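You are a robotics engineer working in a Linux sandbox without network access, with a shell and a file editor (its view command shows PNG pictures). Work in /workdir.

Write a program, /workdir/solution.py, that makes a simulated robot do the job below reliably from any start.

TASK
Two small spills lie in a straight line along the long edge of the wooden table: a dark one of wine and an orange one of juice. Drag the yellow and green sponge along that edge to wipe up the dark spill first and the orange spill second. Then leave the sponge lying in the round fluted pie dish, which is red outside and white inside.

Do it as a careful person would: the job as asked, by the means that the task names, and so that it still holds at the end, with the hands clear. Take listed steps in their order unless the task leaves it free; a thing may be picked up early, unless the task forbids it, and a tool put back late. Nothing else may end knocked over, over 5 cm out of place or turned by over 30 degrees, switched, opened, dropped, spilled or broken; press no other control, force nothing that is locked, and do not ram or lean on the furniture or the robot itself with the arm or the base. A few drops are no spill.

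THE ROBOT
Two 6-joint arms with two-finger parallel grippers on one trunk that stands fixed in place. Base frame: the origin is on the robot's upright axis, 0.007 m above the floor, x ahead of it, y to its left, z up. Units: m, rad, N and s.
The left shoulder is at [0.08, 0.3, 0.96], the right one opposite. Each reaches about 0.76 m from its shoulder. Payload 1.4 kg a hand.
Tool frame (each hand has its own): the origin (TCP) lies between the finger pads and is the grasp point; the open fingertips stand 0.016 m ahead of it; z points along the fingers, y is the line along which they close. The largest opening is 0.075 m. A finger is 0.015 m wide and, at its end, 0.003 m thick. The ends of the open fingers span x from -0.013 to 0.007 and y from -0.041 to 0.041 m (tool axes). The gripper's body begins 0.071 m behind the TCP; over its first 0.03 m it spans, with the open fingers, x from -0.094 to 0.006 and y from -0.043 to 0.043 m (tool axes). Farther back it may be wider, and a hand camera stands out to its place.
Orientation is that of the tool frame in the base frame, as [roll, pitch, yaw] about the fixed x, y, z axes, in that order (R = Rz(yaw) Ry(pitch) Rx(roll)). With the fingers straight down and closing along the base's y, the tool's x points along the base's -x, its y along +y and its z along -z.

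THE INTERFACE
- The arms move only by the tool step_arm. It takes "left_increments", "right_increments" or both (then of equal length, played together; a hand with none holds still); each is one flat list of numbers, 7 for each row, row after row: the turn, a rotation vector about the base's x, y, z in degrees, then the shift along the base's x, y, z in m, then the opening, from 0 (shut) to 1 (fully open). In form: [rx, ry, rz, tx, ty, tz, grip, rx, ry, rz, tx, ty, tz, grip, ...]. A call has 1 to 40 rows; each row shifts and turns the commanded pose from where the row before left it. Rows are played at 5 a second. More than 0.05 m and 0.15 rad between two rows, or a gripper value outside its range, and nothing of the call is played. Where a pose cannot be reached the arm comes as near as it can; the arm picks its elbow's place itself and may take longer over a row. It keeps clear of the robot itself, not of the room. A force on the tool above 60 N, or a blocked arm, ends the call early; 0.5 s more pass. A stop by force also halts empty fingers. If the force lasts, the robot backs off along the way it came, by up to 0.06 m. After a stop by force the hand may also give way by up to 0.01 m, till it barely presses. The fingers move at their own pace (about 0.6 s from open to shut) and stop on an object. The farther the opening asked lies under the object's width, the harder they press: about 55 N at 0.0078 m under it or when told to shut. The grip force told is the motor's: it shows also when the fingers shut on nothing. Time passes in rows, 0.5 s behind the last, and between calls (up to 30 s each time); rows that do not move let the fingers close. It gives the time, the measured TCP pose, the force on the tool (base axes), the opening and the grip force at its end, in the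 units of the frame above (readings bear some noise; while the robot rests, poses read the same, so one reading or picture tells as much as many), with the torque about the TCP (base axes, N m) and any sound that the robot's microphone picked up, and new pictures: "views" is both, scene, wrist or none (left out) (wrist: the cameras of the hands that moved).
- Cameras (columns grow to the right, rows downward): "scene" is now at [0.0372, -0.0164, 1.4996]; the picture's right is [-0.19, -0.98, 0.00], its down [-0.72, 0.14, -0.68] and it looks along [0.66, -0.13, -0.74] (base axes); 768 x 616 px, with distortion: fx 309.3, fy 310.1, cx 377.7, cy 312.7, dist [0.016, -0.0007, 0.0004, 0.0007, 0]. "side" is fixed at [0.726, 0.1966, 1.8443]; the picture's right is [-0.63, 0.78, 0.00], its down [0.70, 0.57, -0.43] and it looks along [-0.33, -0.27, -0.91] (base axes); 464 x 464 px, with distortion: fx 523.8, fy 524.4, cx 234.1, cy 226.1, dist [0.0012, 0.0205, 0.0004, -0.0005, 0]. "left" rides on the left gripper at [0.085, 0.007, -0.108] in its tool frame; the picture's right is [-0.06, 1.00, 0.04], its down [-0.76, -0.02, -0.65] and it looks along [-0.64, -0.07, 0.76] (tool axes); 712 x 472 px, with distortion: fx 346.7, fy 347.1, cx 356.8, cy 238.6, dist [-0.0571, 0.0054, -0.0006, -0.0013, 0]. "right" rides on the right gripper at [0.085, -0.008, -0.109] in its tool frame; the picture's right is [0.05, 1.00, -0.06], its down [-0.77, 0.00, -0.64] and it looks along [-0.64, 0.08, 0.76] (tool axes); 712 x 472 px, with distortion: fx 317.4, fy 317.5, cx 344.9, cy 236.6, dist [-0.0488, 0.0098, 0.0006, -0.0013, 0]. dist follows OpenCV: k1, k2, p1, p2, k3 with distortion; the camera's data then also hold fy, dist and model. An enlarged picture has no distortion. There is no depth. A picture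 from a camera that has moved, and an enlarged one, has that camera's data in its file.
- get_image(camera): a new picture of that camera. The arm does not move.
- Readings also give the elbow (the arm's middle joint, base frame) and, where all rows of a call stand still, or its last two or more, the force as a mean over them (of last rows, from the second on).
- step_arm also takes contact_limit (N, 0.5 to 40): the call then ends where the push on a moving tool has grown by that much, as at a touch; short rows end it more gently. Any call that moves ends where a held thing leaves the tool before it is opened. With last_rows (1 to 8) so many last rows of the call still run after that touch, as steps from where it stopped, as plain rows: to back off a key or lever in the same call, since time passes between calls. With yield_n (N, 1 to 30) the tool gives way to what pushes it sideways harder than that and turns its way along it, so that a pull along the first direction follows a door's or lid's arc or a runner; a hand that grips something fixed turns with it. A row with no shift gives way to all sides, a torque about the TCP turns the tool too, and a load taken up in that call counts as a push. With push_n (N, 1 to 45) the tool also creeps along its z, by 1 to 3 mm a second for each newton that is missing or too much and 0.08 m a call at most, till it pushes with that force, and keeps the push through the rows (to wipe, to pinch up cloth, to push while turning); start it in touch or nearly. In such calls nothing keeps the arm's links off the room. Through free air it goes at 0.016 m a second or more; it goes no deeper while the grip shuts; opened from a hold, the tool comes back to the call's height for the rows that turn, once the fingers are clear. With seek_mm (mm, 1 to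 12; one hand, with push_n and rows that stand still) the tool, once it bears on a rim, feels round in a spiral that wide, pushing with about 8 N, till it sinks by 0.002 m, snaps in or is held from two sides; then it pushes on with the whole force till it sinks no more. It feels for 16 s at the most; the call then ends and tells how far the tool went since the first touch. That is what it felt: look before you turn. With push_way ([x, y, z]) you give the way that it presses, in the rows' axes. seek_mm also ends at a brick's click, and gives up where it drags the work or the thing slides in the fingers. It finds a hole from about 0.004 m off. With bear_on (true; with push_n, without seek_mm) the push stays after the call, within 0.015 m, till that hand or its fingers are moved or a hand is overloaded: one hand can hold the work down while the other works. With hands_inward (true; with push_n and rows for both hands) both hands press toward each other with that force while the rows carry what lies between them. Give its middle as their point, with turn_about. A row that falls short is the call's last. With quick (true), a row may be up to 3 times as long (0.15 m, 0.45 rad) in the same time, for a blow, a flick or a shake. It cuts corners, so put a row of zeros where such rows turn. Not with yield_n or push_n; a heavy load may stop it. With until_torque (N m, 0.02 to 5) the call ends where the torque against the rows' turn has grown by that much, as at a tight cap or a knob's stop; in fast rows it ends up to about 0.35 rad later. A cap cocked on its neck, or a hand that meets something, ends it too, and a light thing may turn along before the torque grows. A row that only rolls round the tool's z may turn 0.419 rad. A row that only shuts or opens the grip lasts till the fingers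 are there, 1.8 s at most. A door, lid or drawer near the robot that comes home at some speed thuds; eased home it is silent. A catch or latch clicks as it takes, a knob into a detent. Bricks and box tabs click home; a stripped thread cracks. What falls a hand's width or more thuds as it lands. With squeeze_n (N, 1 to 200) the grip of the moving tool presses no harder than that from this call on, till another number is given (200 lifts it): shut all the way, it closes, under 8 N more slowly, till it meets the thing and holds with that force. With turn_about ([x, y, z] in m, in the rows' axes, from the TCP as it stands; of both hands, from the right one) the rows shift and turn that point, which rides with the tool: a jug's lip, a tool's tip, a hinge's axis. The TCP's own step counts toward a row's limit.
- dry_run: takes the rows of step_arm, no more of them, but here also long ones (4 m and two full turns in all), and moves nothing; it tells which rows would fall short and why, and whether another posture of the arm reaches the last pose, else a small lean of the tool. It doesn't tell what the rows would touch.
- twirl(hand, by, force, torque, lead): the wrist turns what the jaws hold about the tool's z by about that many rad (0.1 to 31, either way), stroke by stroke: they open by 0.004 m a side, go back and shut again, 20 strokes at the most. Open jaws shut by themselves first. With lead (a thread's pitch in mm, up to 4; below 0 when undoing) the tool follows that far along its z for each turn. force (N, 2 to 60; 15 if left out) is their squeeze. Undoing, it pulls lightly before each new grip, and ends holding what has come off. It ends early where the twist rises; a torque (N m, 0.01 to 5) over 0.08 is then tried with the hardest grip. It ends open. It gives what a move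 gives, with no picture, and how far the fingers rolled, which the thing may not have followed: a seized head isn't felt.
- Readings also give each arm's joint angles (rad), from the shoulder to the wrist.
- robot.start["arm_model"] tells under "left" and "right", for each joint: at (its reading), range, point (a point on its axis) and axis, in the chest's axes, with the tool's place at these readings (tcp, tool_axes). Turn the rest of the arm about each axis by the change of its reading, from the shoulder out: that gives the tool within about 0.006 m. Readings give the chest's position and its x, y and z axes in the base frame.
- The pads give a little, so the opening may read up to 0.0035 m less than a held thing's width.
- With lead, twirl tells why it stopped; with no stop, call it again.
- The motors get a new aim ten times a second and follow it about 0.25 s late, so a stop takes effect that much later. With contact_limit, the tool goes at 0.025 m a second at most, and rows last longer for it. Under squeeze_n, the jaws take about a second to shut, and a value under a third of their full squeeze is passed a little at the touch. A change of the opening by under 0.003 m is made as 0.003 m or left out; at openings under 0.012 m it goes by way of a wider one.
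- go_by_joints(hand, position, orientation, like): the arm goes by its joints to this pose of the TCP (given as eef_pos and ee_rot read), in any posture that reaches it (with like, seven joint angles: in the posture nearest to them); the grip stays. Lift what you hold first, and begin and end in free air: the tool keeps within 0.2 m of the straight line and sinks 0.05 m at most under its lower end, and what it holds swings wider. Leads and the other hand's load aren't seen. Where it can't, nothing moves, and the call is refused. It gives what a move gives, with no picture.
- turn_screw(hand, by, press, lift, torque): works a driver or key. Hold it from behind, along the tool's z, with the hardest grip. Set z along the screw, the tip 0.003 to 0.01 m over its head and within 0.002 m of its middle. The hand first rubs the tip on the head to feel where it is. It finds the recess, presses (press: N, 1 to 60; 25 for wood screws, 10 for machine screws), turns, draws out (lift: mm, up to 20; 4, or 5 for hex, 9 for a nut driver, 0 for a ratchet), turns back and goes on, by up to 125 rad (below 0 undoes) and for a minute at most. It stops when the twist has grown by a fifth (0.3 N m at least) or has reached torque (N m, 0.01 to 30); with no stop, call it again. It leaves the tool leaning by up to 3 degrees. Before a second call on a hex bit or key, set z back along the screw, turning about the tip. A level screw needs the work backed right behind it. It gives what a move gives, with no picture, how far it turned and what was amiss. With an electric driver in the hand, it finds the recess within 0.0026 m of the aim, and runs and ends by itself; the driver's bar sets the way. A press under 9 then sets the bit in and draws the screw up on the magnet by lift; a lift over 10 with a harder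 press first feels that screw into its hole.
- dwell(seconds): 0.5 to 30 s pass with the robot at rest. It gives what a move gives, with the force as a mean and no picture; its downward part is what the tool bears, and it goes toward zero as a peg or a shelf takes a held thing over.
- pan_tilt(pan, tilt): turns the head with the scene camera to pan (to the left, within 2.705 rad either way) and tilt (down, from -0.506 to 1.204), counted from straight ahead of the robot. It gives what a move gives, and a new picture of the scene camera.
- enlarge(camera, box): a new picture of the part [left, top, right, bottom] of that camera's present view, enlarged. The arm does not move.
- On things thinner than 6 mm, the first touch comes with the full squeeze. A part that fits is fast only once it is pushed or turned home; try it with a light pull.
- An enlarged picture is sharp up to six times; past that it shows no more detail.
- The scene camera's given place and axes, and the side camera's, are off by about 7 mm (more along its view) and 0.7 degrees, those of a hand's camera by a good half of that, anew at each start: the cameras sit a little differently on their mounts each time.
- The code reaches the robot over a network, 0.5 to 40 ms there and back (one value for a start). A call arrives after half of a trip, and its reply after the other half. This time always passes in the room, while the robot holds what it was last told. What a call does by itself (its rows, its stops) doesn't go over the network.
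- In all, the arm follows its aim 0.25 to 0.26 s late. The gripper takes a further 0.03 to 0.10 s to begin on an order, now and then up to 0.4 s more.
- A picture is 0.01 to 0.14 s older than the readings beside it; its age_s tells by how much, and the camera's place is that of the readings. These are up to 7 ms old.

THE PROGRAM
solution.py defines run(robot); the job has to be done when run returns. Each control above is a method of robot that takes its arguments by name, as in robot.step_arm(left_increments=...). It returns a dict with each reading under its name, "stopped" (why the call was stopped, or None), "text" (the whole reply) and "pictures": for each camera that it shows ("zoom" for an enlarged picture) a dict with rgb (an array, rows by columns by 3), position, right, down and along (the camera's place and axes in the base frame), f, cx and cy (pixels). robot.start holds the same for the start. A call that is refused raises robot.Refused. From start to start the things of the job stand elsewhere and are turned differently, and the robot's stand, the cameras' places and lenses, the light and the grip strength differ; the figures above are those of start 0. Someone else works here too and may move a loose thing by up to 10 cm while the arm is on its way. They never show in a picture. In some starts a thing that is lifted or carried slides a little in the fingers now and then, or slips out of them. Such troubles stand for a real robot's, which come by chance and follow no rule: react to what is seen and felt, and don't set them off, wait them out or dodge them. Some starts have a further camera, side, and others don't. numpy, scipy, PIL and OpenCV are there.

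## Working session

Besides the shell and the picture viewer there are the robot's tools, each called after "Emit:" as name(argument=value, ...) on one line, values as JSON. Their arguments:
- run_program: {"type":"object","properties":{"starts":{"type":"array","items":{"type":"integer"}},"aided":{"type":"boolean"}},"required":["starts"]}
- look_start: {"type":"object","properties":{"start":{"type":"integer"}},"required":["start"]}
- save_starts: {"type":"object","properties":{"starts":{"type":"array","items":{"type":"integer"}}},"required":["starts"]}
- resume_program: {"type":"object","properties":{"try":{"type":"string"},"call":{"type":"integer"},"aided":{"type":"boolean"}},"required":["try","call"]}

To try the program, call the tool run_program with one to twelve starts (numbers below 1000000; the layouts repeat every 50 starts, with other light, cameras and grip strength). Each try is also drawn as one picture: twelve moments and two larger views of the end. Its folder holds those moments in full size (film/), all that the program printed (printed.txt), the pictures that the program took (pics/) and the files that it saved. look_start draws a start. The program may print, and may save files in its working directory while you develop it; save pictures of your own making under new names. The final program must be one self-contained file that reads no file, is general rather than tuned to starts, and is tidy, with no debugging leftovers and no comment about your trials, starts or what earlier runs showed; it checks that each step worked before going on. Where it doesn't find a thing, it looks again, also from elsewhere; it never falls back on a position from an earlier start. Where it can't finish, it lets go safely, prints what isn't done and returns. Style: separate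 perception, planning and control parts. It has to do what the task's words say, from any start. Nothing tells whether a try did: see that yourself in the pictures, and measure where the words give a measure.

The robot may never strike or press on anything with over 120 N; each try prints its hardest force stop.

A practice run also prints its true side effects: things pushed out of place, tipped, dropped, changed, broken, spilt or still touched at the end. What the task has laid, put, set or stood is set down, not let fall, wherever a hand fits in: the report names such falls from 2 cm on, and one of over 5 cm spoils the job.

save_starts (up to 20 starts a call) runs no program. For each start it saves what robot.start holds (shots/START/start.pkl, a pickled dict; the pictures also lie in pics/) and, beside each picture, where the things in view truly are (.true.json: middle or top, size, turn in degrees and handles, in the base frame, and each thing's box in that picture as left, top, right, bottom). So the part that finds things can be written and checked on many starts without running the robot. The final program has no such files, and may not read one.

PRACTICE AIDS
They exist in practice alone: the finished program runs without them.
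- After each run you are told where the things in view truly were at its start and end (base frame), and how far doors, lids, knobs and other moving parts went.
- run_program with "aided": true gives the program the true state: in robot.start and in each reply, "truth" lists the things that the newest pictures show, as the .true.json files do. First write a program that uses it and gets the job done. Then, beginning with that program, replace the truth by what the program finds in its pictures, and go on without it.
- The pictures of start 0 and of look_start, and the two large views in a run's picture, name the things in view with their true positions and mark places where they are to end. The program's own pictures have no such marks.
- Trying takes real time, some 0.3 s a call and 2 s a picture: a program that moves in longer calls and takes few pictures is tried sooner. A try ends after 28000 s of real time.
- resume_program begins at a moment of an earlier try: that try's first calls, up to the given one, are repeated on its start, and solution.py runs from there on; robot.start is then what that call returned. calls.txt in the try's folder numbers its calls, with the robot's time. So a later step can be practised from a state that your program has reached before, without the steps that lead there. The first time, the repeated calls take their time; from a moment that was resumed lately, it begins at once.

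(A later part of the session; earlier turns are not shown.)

```bash
cd /workdir && cat src/b_perc.py
```

```text
# ======================================================================================
# Perception
# ======================================================================================

class Picture:
    """A picture, the lens model that it was taken with, and a mask of what is to be ignored."""

    def __init__(self, data, shift=0.0):
        self.rgb = np.ascontiguousarray(data["rgb"], np.uint8)
        self.hidden = np.zeros(self.rgb.shape[:2], np.uint8)
        self.size = np.array(self.rgb.shape[1::-1])
        self.position = np.array(data["position"], float) + shift
        self.axes = Rotation.from_matrix(np.array([data["right"], data["down"], data["along"]], float).T).as_matrix()
        self.focal = np.array([data["f"], data.get("fy", data["f"])], float)
        self.middle = np.array([data["cx"], data["cy"]], float)
        self.lens = np.array(data.get("dist", np.zeros(5)), float)

    def project(self, points):
        local = (points - self.position) @ self.axes
        depth = np.maximum(local[..., 2], 0.3 * length(local[..., :2]) + 1e-6)
        x, y = local[..., 0] / depth, local[..., 1] / depth
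        k1, k2, p1, p2, k3 = self.lens
        r2 = np.minimum(x * x + y * y, 3.0)
        gain = 1 + r2 * (k1 + r2 * (k2 + r2 * k3))
        bent = np.stack([x * gain + 2 * p1 * x * y + p2 * (r2 + 2 * x * x),
                         y * gain + 2 * p2 * x * y + p1 * (r2 + 2 * y * y)], -1)
        return bent * self.focal + self.middle

    def on_level(self, pixels, height):
        """Where the pixels' rays meet a level plane."""
        bent = (np.asarray(pixels, float).reshape(-1, 1, 2) - self.middle) / self.focal
        rays = at_height(cv2.undistortPoints(bent, np.eye(3), self.lens)[:, 0], 1.0) @ self.axes.T
        return self.position + rays * ((height - self.position[2]) / np.minimum(rays[:, 2:], -1e-3))

    def cover(self, *shapes):
        """The pixels covered by convex shapes, each given as a set of points."""
        mask = np.zeros_like(self.hidden)
        for shape in shapes:
            cv2.fillConvexPoly(mask, cv2.convexHull(self.project(shape).round().astype(np.int32)), 1)
        return mask

    def hide_spheres(self, centres, radii):
        circle = heading(compass(16))[:, :2]
        self.hidden |= self.cover(*(centre + radius * circle @ np.linalg.svd([centre - self.position])[2][1:]
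                                    for centre, radius in zip(centres, radii)))

    def hide_vessel(self, centre, foot, rim):
        """Ignore a round vessel; its foot and its rim are each a (radius, height)."""
        circle = heading(compass(24))[:, :2]
        self.hidden |= self.cover(np.concatenate([at_height(centre + radius * circle, z) for radius, z in (foot, rim)]))


class TopView:
    """A picture redrawn from straight above, on a level rectangle."""

    def __init__(self, picture, area, height, step):
        self.step = step
        along, across = (np.arange(-half, half, step) for half in area.half)
        self.points = area.to_base(np.stack(np.meshgrid(along, across), -1))
        pixels = picture.project(at_height(self.points, height)).astype(np.float32)
        self.rgb = cv2.remap(picture.rgb, pixels, None, cv2.INTER_LINEAR)
        self.seen = cv2.remap(1 - picture.hidden, pixels, None, cv2.INTER_NEAREST) > 0


def hsv(rgb):
    """Hue in degrees (-60 to 300), saturation and value (0 to 1)."""
    smooth = cv2.GaussianBlur(rgb.astype(np.float32) / 255, (0, 0), 1.0)
    hue, saturation, value = cv2.split(cv2.cvtColor(smooth, cv2.COLOR_RGB2HSV))
    return (hue + 60) % 360 - 60, saturation, value


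def linear_colours(rgb):
    return cv2.split(cv2.GaussianBlur((rgb.astype(np.float32) / 255) ** 2.2, (0, 0), 0.8))


def morph(mask, operation, radius):
    kernel = cv2.getStructuringElement(cv2.MORPH_ELLIPSE, (2 * radius + 1, 2 * radius + 1))
    return cv2.morphologyEx(mask.astype(np.uint8), operation, kernel) > 0


def blobs(mask, least):
    """The connected parts of a mask with at least so many pixels, largest first."""
    _, labels, stats, _ = cv2.connectedComponentsWithStats(mask.astype(np.uint8))
    areas = stats[1:, cv2.CC_STAT_AREA]
    return [labels == i + 1 for i in np.argsort(-areas) if areas[i] >= least]


def outline(mask, seen):
    """Rows and columns round the largest part of a mask, without those next to the unseen."""
    contours = cv2.findContours(mask.astype(np.uint8), cv2.RETR_EXTERNAL, cv2.CHAIN_APPROX_NONE)[0]
    columns, rows = max(contours, key=len)[:, 0].T
    certain = morph(np.pad(seen, 1), cv2.MORPH_ERODE, 3)[rows + 1, columns + 1]
    return rows[certain], columns[certain]


def smallest_rectangle(points):
    centre, size, angle = cv2.minAreaRect((1000 * points).astype(np.float32))
    yaw = np.radians(angle + (90 if size[0] < size[1] else 0))
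    return Rectangle(np.array(centre) / 1000, yaw % np.pi, np.sort(size)[::-1] / 2000)


def aligned_rectangle(points, yaw):
    axes = turn("z", yaw)[:2, :2]
    low, high = (points @ axes).min(0), (points @ axes).max(0)
    return Rectangle(axes @ (low + high) / 2, yaw, (high - low) / 2)


def find_table(picture, height):
    """The wooden top: the largest smooth brown patch, with each side moved onto its edge."""
    view = TopView(picture, Rectangle(np.array([0.6, 0.0]), 0.0, np.array([0.45, 0.9])), height, 0.004)
    hue, saturation, value = hsv(view.rgb)
    chroma = saturation * value
    slope = np.hypot(*np.gradient(np.log(value + 0.02)))
    wood = view.seen & (hue > -8) & (hue < 45) & (saturation > 0.3) & (slope < 0.07)
    least = round(0.08 / view.step ** 2)
    if wood.sum() < least:
        return None
    wood &= chroma > 0.55 * np.sort(chroma[wood])[-least]
    patches = blobs(morph(wood, cv2.MORPH_OPEN, 3), least)
    if not patches:
        return None
    rough = smallest_rectangle(view.points[patches[0]]).grown(np.array([0.35, 0.1]))
    fits = [snap_to_edges(picture, replace(rough, yaw=rough.yaw + change), height)
            for change in np.radians(np.arange(-8, 8.1, 0.5))]
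    table = max(fits, key=lambda fit: fit[0])[1]
    return table if table.half[0] > 1.3 * table.half[1] > 0.2 else None


def first_peak(profile):
    """Index of the first peak that is at least half as high as the highest."""
    return np.argmax((profile == ndimage.maximum_filter1d(profile, 5)) & (profile >= 0.5 * profile.max()))


def snap_to_edges(picture, area, height):
    """How sharply the brown ends at four lines within an area, and the rectangle that they make."""
    view = TopView(picture, area, height, 0.003)
    _, saturation, value = hsv(view.rgb)
    strength, sides = 0.0, []
    for axis, half in zip((1, 0), area.half):
        rise = (np.gradient(saturation * value, axis=axis) * view.seen).sum(1 - axis)
        middle = len(rise) // 2
        first, last = middle - first_peak(rise[middle::-1]), middle + first_peak(-rise[middle:])
        strength += rise[first] - rise[last]
        sides.append(np.array([first, last]) * view.step - half)
    return strength, Rectangle(area.to_base(np.mean(sides, 1)), area.yaw, np.ptp(sides, axis=1) / 2)


def fit_circle(points):
    """Centre, radius, and which of the points lie on the circle."""
    linear = np.linalg.lstsq(np.c_[2 * points, np.ones(len(points))], length(points) ** 2, rcond=None)[0]
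    guess = np.r_[linear[:2], np.sqrt(linear[2] + linear[:2] @ linear[:2])]
    fit = optimize.least_squares(lambda x: length(points - x[:2]) - x[2], guess, loss="cauchy", f_scale=0.003)
    return fit.x[:2], fit.x[2], np.abs(fit.fun) < 0.006


def tones(rgb):
    """The paleness and the saturation of each pixel."""
    return cv2.GaussianBlur(rgb[..., 1], (0, 0), 1.0), hsv(rgb)[1]


def find_dish(picture, table, height):
    """The pie dish: a large pale patch whose outline is a circle at the height of the rim."""
    view = TopView(picture, table.grown(0.08), height + DISH_HEIGHT, 0.002)
    paleness, saturation = tones(view.rgb)
    top = view.seen & (table.inside(view.points) > 0)
    if not top.any():
        return None
    pale = np.percentile(paleness[top], [40, 97]) @ (0.55, 0.45)
    for patch in blobs(morph(view.seen & (paleness > pale), cv2.MORPH_OPEN, 2), 2000):
        rim = view.points[outline(patch, view.seen)]
        if len(rim) < 100:
            continue
        centre, radius, on_circle = fit_circle(rim)
        if 0.09 < radius < 0.17 and on_circle.mean() > 0.6 and on_circle.sum() * view.step > 2.2 * radius:
            brown = 0.3 * np.median(saturation[patch]) + 0.7 * np.median(saturation[top])
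            return Dish(centre, radius + 0.002, np.array([pale, brown]))
    return None


def follow_dish(picture, dish, table, height):
    """The centre of a partly hidden dish: the old one, unless its disc clearly fits better elsewhere."""
    view = TopView(picture, table.grown(0.08), height + DISH_HEIGHT, 0.002)
    paleness, saturation = tones(view.rgb)
    distance = length(view.points - dish.centre)
    evidence = np.where(paleness > dish.tone[0], 1.0, -1.0 * (saturation > dish.tone[1]))
    evidence *= view.seen & ((table.inside(view.points) > 0.05) | (distance < dish.radius))
    size = 2 * round(dish.radius / view.step) - 1
    disc = cv2.getStructuringElement(cv2.MORPH_ELLIPSE, (size, size)) * view.step ** 2
    fit = cv2.filter2D(evidence, -1, disc, borderType=cv2.BORDER_CONSTANT) - 0.005 * distance
    best = np.where(distance < 0.12, fit, -1).argmax()
    return view.points.reshape(-1, 2)[best] if fit.flat[best] > fit.flat[distance.argmin()] + 0.0006 else dish.centre


def sponge_colours(rgb):
    """Masks of the green scourer and of the yellow foam."""
    hue, saturation, value = hsv(rgb)
    green = (hue > 72) & (hue < 185) & (saturation > 0.16) & (saturation * value > 0.03)
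    yellow = (hue > 38) & (hue <= 72) & (saturation > 0.45) & (value > 0.12)
    return morph(green, cv2.MORPH_OPEN, 2), morph(yellow, cv2.MORPH_OPEN, 2)


def find_sponge(picture, table, height):
    """The sponge's pose, from the outline of its green layer."""
    view = TopView(picture, table.grown(0.04), height + SPONGE[2] - SCOURER / 2, 0.001)
    for patch in blobs(sponge_colours(view.rgb)[0] & view.seen, 3000):
        top = smallest_rectangle(view.points[patch])
        if np.abs(2 * top.half - SPONGE[:2]).max() < 0.014 and table.inside(top.centre) > -0.01:
            return lying(top.centre, height, top.yaw)
    return None


def sponge_has_moved(picture, sponge):
    """Whether green shows beside the place where the sponge lay, or is missing on its top."""
    area = Rectangle(place_of(sponge)[:2], yaw_of(sponge), SPONGE[:2] / 2)
    view = TopView(picture, area.grown(0.05), place_of(sponge)[2] + SPONGE[2] - SCOURER / 2, 0.001)
    green, depth = sponge_colours(view.rgb)[0], area.inside(view.points)
    return bool(blobs(view.seen & green & (depth < -0.008), 150) or blobs(view.seen & ~green & (depth > 0.008), 900))


def find_edges(picture, tint, pose, corners, reach):
    """Points on a block's outline, the outline's normals there, and the pixels nearby where a tint ends."""
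    corners = corners[ConvexHull(picture.project(carried(pose, corners)), qhull_options="QJ").vertices]
    following = np.roll(corners, -1, 0)
    sides = picture.project(carried(pose, following)) - picture.project(carried(pose, corners))
    side, share = np.divmod(np.interp(np.arange(60) / 60 * length(sides).sum(),
                                      np.r_[0, np.cumsum(length(sides))], range(len(sides) + 1)), 1)
    side = side.astype(int)
    points = corners[side] + share[:, None] * (following - corners)[side]
    normals = sides[side, ::-1] * (1, -1) / length(sides[side])[:, None]
    pixels = picture.project(carried(pose, points))[:, None] + np.arange(-reach, reach, 0.25)[:, None] * normals[:, None]
    profiles, seen = (cv2.remap(layer, pixels.astype(np.float32), None, cv2.INTER_LINEAR)
                      for layer in (tint, 1 - picture.hidden))
    drops = -ndimage.gaussian_filter1d(profiles, 5, order=1, mode="nearest") * ndimage.minimum_filter1d(seen, 25)
    sharp = (seen[:, 4 * reach] > 0) & (drops.max(1) > 0.007)
    return points[sharp], normals[sharp], pixels[sharp, drops[sharp].argmax(1)]


def fit_block(picture, layers, guess):
    """How many edge points agree with the best pose near a guess, and that pose."""
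    def pose(x):
        return frame(place_of(guess) + 0.1 * x[:3], Rotation.from_rotvec(x[3:]).as_matrix() @ axes_of(guess))

    def gaps(x):
        return ((picture.project(carried(pose(x), points)) - pixels) * normals).sum(1)

    x = np.zeros(6)
    for reach in (36, 24, 16, 10, 7, 5):
        edges = [find_edges(picture, tint, pose(x), corners, reach) for tint, corners in layers]
        points, normals, pixels = map(np.concatenate, zip(*edges))
        x = optimize.least_squares(lambda x: np.r_[gaps(x), np.repeat(2 * reach * x[3:5], 20), x], x,
                                   loss="cauchy", f_scale=reach / 4, max_nfev=20).x
    return (np.abs(gaps(x)) < 2.0).sum(), pose(x)


def fit_sponge(picture, guesses):
    """The sponge's pose as a hand camera sees it: its block fitted to the edges of its two colours."""
    red, green, blue = np.log(np.array(linear_colours(picture.rgb)) + np.float32(0.003))
    layers = ((green - red, sponge_points(SPONGE[2] - SCOURER)), (2 * green - red - blue, sponge_points()))
    support, pose = max((fit_block(picture, layers, guess) for guess in guesses), key=lambda fit: fit[0])
    return pose if support >= 40 else None


def guess_sponge(picture, expected):
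    """The expected pose, moved to the middle of the green that shows near it."""
    near = picture.cover(carried(expected, sponge_points(margin=0.06))) > picture.hidden
    patches, foot = blobs(sponge_colours(picture.rgb)[0] & near, 400), place_of(expected)[2]
    if not patches:
        return expected
    centre = picture.on_level(np.argwhere(np.any(patches, 0)).mean(0)[::-1], foot + SPONGE[2] - SCOURER / 2)[0]
    return lying(centre, foot, yaw_of(expected))


CAMERA_ERRORS = np.array(list(product(np.arange(-8, 9, 2), np.arange(-12, 12.5, 0.75), np.arange(-12, 13, 2)))) / 1000


def match_fingers(picture, tool):
    """For each error that a hand camera's given place may have, how sharply the open fingers' outline then shows."""
    corners = np.array([(-31, 1.5, -10), (-5, 0.5, 17), (7, 1.5, 17), (7, 5.5, 2), (9, 8, -20)]) / 1000
    finger = np.concatenate([np.linspace(*ends, 8, endpoint=False) for ends in zip(corners, corners[1:])])
    fingers = (finger + (0, FULL_OPENING / 2, 0)) * np.array([[(1, 1, 1)], [(1, -1, 1)]])
    pixels = picture.project(carried(tool, fingers + CAMERA_ERRORS[:, None, None]))
    normals = np.gradient(pixels.mean(0), axis=1) * (1, -1)
    slopes = np.stack(np.gradient(cv2.GaussianBlur(np.log(picture.rgb + 10.0), (0, 0), 1.5), axis=(0, 1)), -1)
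    columns, rows = np.moveaxis(np.clip(pixels.round().astype(int), 0, picture.size - 1), -1, 0)
    return np.sqrt(length(np.einsum("...ij,...j", slopes[rows, columns], normals)) / length(normals)).mean((1, 2))


def wood_level(values, seen, step):
    """The median of what is seen within 0.13 m along the grain."""
    reach = round(0.13 / step)
    padded = np.pad(np.where(seen, values, np.inf), ((0, 0), (reach, reach)), constant_values=np.inf)
    windows = np.sort(np.lib.stride_tricks.sliding_window_view(padded, 2 * reach + 1, axis=1)[..., ::3], -1)
    level = np.take_along_axis(windows, np.isfinite(windows).sum(-1, keepdims=True) // 2, -1)[..., 0]
    return np.where(np.isfinite(level), level, values)


def find_glasses(picture, scene):
    """The centres of the glasses, from the dark red discs of the wine in them."""
    level = scene.height + WINE_LEVEL
    view = TopView(picture, scene.table, level, 0.002)
    behind = picture.position[:2] + (view.points - picture.position[:2]) * (
        (picture.position[2] - scene.height) / (picture.position[2] - level))
    seen = view.seen & (scene.table.inside(behind) > 0.006)
    red, green, _ = linear_colours(view.rgb)
    wood = np.sqrt(wood_level(green, seen, view.step) * np.median(green[seen]))
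    wine = morph(seen & (green < 0.3 * wood) & (red > 1.3 * green), cv2.MORPH_OPEN, 1)
    disc = cv2.getStructuringElement(cv2.MORPH_ELLIPSE, (33, 33))
    bare, filled = (cv2.filter2D(mask.astype(float), -1, disc / disc.sum(), borderType=cv2.BORDER_CONSTANT)
                    for mask in (wine, morph(wine, cv2.MORPH_CLOSE, 10)))
    share = cv2.GaussianBlur(bare, (0, 0), 1.5) * (filled > 0.63)
    share[length(view.points - scene.dish.centre) < scene.dish.radius + 0.025] = 0
    centres = []
    while share.any():
        centres.append(view.points[np.unravel_index(share.argmax(), share.shape)])
        share[length(view.points - centres[-1]) < 1.8 * GLASS_RADIUS] = 0
    return centres


class Stains:
    """How far each spot of the top departs from the wood, in warmth and in yellowness.

    Both are differences between colour channels, so that the white sheen drops out, and both
    are given in units of the wood's own scatter.
    """

    def __init__(self, picture, scene, wet_areas):
        self.view = view = TopView(picture, scene.table.grown(-0.01), scene.height, 0.002)
        red, green, blue = linear_colours(view.rgb)
        dry = view.seen.copy()
        for area in wet_areas:
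            dry &= area.inside(view.points) < -0.005
        warm, yellow = (wood_level(channel - blue, dry, view.step) for channel in (red, green))
        warm = np.maximum(warm, 1e-3)
        warmth = (red - blue) / warm
        colour = np.stack([warmth - 1, (green - blue - yellow * warmth) / warm], -1)
        self.colour = colour / (1.48 * np.median(np.abs(colour[dry]), 0) + 1e-4)
        purity = (red - blue) / (red + 1e-3)
        self.grey = purity < 0.75 * np.median(purity[dry])

    def trace(self, allowed, tints):
        """Points round the most sharply bounded patch of one of the tints, centred on an allowed spot."""
        view = self.view
        centres = 2 * np.argwhere((allowed & view.seen)[::2, ::2])
        spokes = heading(compass(24))[:, None, :2] * np.arange(0.008, 0.05, view.step)[:, None]
        cells = (centres[:, None, None] + spokes / view.step).round().astype(int)
        rows, columns = np.moveaxis(np.clip(cells, 0, np.array(view.seen.shape) - 1), -1, 0)
        seen = view.seen[rows, columns]
        best, points = 2.6, None
        for tint in heading(np.radians(tints))[:, :2]:
            profile = (self.colour @ tint)[rows, columns]
            drop = (profile[..., :-3] - profile[..., 3:]) * (seen[..., :-3] & seen[..., 3:])
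            sharpness = np.sort(drop.max(-1), -1)[:, 3:12].mean(-1)
            if sharpness.max(initial=0) > best:
                i = sharpness.argmax()
                rim = np.arange(24), drop[i].argmax(-1) + 2
                best, points = sharpness[i], view.points[rows[i][rim], columns[i][rim]]
        return points

    def describe(self, name, points, yaw):
        area = aligned_rectangle(points, yaw)
        colour = np.median(self.colour[length(self.view.points - points.mean(0)) < 0.012], 0)
        return Spill(name, area, colour, Rectangle(np.zeros(2), 0.0, area.half))

    def unseen(self, spill):
        """The mask of where a spill may still be, out of view; a small part of it does not count."""
        was_wet = length((spill.area.to_local(self.view.points) - spill.wet.centre) / (spill.wet.half + 0.002)) < 1
        hidden = was_wet & ~self.view.seen
        return hidden & (hidden.sum() * self.view.step ** 2 > 0.4 * spill.area.half.prod())

    def remains(self, spill):
        """The rectangle round what may be left of a spill, in the frame of its area; None if it is gone."""
        contrast = length(spill.colour)
        wet = self.view.seen & (spill.area.inside(self.view.points) > -0.012)
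        wet &= length(self.colour - spill.colour) < 0.6 * contrast + 1.0
        wet &= self.colour @ spill.colour / contrast > max((0.45 + 0.1 * spill.wipes) * contrast, 3.5)
        if spill.name == "wine":
            wet &= self.grey
        patches = blobs(morph(wet, cv2.MORPH_OPEN, 1) | self.unseen(spill), 10)
        if not patches:
            return None
        return aligned_rectangle(spill.area.to_local(self.view.points[np.any(patches, 0)]), 0.0)


def find_spills(picture, scene):
    """The dark spill, and the orange one that lies in line with it along the table."""
    stains = Stains(picture, scene, [])
    wine = stains.trace(stains.grey & (stains.colour[..., 0] < -6), [180])
    if wine is None:
        return None
    area = aligned_rectangle(wine, scene.table.yaw)
    stains = Stains(picture, scene, [area])
    along, across = np.moveaxis(np.abs(area.to_local(stains.view.points)), -1, 0)
    juice = stains.trace((across < 0.025) & (along > 0.08) & (along < 0.35), np.arange(-90, 91, 30))
    if juice is None:
        return None
    yaw = area.yaw + (np.pi if area.to_local(juice.mean(0))[0] < 0 else 0.0)
    return [stains.describe("wine", wine, yaw), stains.describe("juice", juice, yaw)]


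MOST_WIPES = 5


class Eyes:
    """Takes the pictures and keeps the scene up to date."""

    HEAD_TURNS = ((0.0, 0.8), (0.35, 0.9), (-0.35, 0.9), (0.0, 0.6))

    def __init__(self, rig):
        self.rig = rig
        self.scene = Scene()
        self.overview = None
        self.camera_odds = {arm: -0.002 * (length(CAMERA_ERRORS) / 0.004) ** 2 for arm in rig.arms}

    def prepare(self, data):
        """A picture of the head camera, with the arms masked out."""
        picture = Picture(data)
        for arm in self.rig.arms:
            joints = arm.solve(self.rig.pose(arm))[0]
            centres, radii = arm.spheres(joints, self.rig.width(arm))
            picture.hide_spheres(centres, radii + 0.018)
            shoulder, elbow, pitch = arm.chain(joints)[:3]
            for end in (shoulder, pitch):
                picture.hide_spheres(np.linspace(end, elbow + 0.06 * UP, 7), [0.05] * 7)
        return picture

    def close_up(self):
        """A new picture of the table, enlarged to fill it."""
        scene, area = self.scene, self.scene.table.grown(0.03)
        pixels = self.overview.project(np.r_[area.corners(scene.height), area.corners(scene.height + DISH_HEIGHT)])
        box = np.clip([pixels.min(0), pixels.max(0)], 0, self.overview.size).astype(int)
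        return self.prepare(self.rig.robot.enlarge(camera="scene", box=box.ravel().tolist())["pictures"]["zoom"])

    def survey(self):
        """With the arms out of the way, find everything; turn the head if something is missing."""
        robot, scene = self.rig.robot, self.scene
        for direction in (None, *self.HEAD_TURNS):
            if direction or scene.table is None:
                reply = robot.pan_tilt(pan=direction[0], tilt=direction[1]) if direction else robot.get_image(camera="scene")
                self.overview = self.prepare(reply["pictures"]["scene"])
                scene.eye, scene.table = self.overview.position, find_table(self.overview, scene.height)
            missing = self.find_all(self.close_up()) if scene.table else "table"
            if not missing:
                return
        raise Setback(f"the {missing} could not be found")

    def find_all(self, picture):
        """Fill in the scene; returns the name of what is missing, if anything."""
        scene = self.scene
        dish = find_dish(picture, scene.table, scene.height)
        if dish is None:
            return "pie dish"
        sponge = find_sponge(picture, scene.table, scene.height)
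        if sponge is not None and dish.holds(sponge):
            sponge = find_sponge(picture, scene.table, scene.height + DISH_FLOOR)
        if sponge is None:
            return "sponge"
        scene.dish, scene.sponge = dish, sponge
        picture.hidden |= picture.cover(carried(sponge, sponge_points(margin=0.004)))
        self.update_glasses(picture, clear_view=True)
        if scene.spills is None:
            scene.spills = find_spills(picture, scene)
        else:
            self.update_spills(picture)
        return "spills" if scene.spills is None else None

    def glance(self):
        """Update whatever the arms leave in view; returns the picture."""
        scene, picture = self.scene, self.close_up()
        scene.dish.centre = follow_dish(picture, scene.dish, scene.table, scene.height)
        self.update_glasses(picture, clear_view=False)
        return picture

    def update_glasses(self, picture, clear_view):
        """A known glass is given up only where it is seen again, or has clearly been moved."""
        scene, dish, top = self.scene, self.scene.dish, self.scene.height

        def is_near(glass, others, reach):
            return any(length(glass - other) < reach for other in others)

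        picture.hide_vessel(dish.centre, (dish.radius - 0.01, top), (dish.radius + 0.004, top + DISH_HEIGHT))
        found = [glass for glass in find_glasses(picture, scene) if clear_view or is_near(glass, scene.glasses, 0.12)]
        scene.glasses = found + [glass for glass in scene.glasses if not is_near(glass, found, 0.12 if clear_view else 0.02)]
        for glass in scene.glasses:
            picture.hide_vessel(glass, (GLASS_RADIUS, top), (GLASS_RADIUS + 0.008, top + GLASS_HEIGHT))

    def update_spills(self, picture):
        """See what is left of the spill that is due; returns whether its place is in view."""
        spills = self.scene.spills
        if not spills or not spills[0].wipes:
            return True
        stains = Stains(picture, self.scene, [spill.area for spill in spills])
        in_view, spills[0].wet = not stains.unseen(spills[0]).any(), stains.remains(spills[0])
        if spills[0].wet is None or spills[0].wipes == MOST_WIPES:
            spill = spills.pop(0)
            print(f"Not done: a trace of {spill.name} will not come off." if spill.wet else f"The {spill.name} is wiped up.")
            self.scene.tried.clear()
        return in_view

    def hand_view(self, arm):
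        """A new picture from a hand's camera, whose place is corrected by where the fingers have shown so far."""
        picture = Picture(self.rig.robot.get_image(camera=arm.name)["pictures"][arm.name], -arm.error)
        tool, width = self.rig.pose(arm), self.rig.width(arm)
        if width > FULL_OPENING - 0.002:
            self.camera_odds[arm] += match_fingers(picture, tool)
        picture.position -= axes_of(tool) @ CAMERA_ERRORS[self.camera_odds[arm].argmax()]
        fingers = [[centre for *centre, _ in hand_spheres(width) if centre[2] > -0.05 and side * centre[1] > 0] for side in (-1, 1)]
        picture.hidden |= morph(picture.cover(*carried(tool, np.array(fingers))), cv2.MORPH_DILATE, 14)
        return picture

    def measure_sponge(self, arm, expected):
        """The sponge's pose by a hand's camera; None if it does not show near the expected one."""
        tool, picture = self.rig.pose(arm), self.hand_view(arm)
        seen = fit_sponge(picture, (expected, guess_sponge(picture, expected)))
        if seen is None:
            return None
        # How the sponge is turned is known, so any other turn that shows is an error in the hand's reading.
        place = place_of(tool) + axes_of(expected) @ axes_of(seen).T @ (place_of(seen) - place_of(tool))
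        return lying(place, place[2], yaw_of(seen))

    def sponge_follows(self, arm, expected):
        """Whether a dragged sponge still lies flat under the fingers, turned as it was."""
        seen = fit_sponge(self.hand_view(arm), [expected])
        return seen is not None and length(difference(expected, seen)[1]) < np.radians(13)

    def sponge_clings(self, arm, left, held):
        """Whether the sponge has risen from where it was left, towards where the hand would now hold it."""
        seen = fit_sponge(self.hand_view(arm), (left, *between(left, held, 4)))
        return seen is not None and place_of(seen)[2] > place_of(left)[2] + 0.018
```

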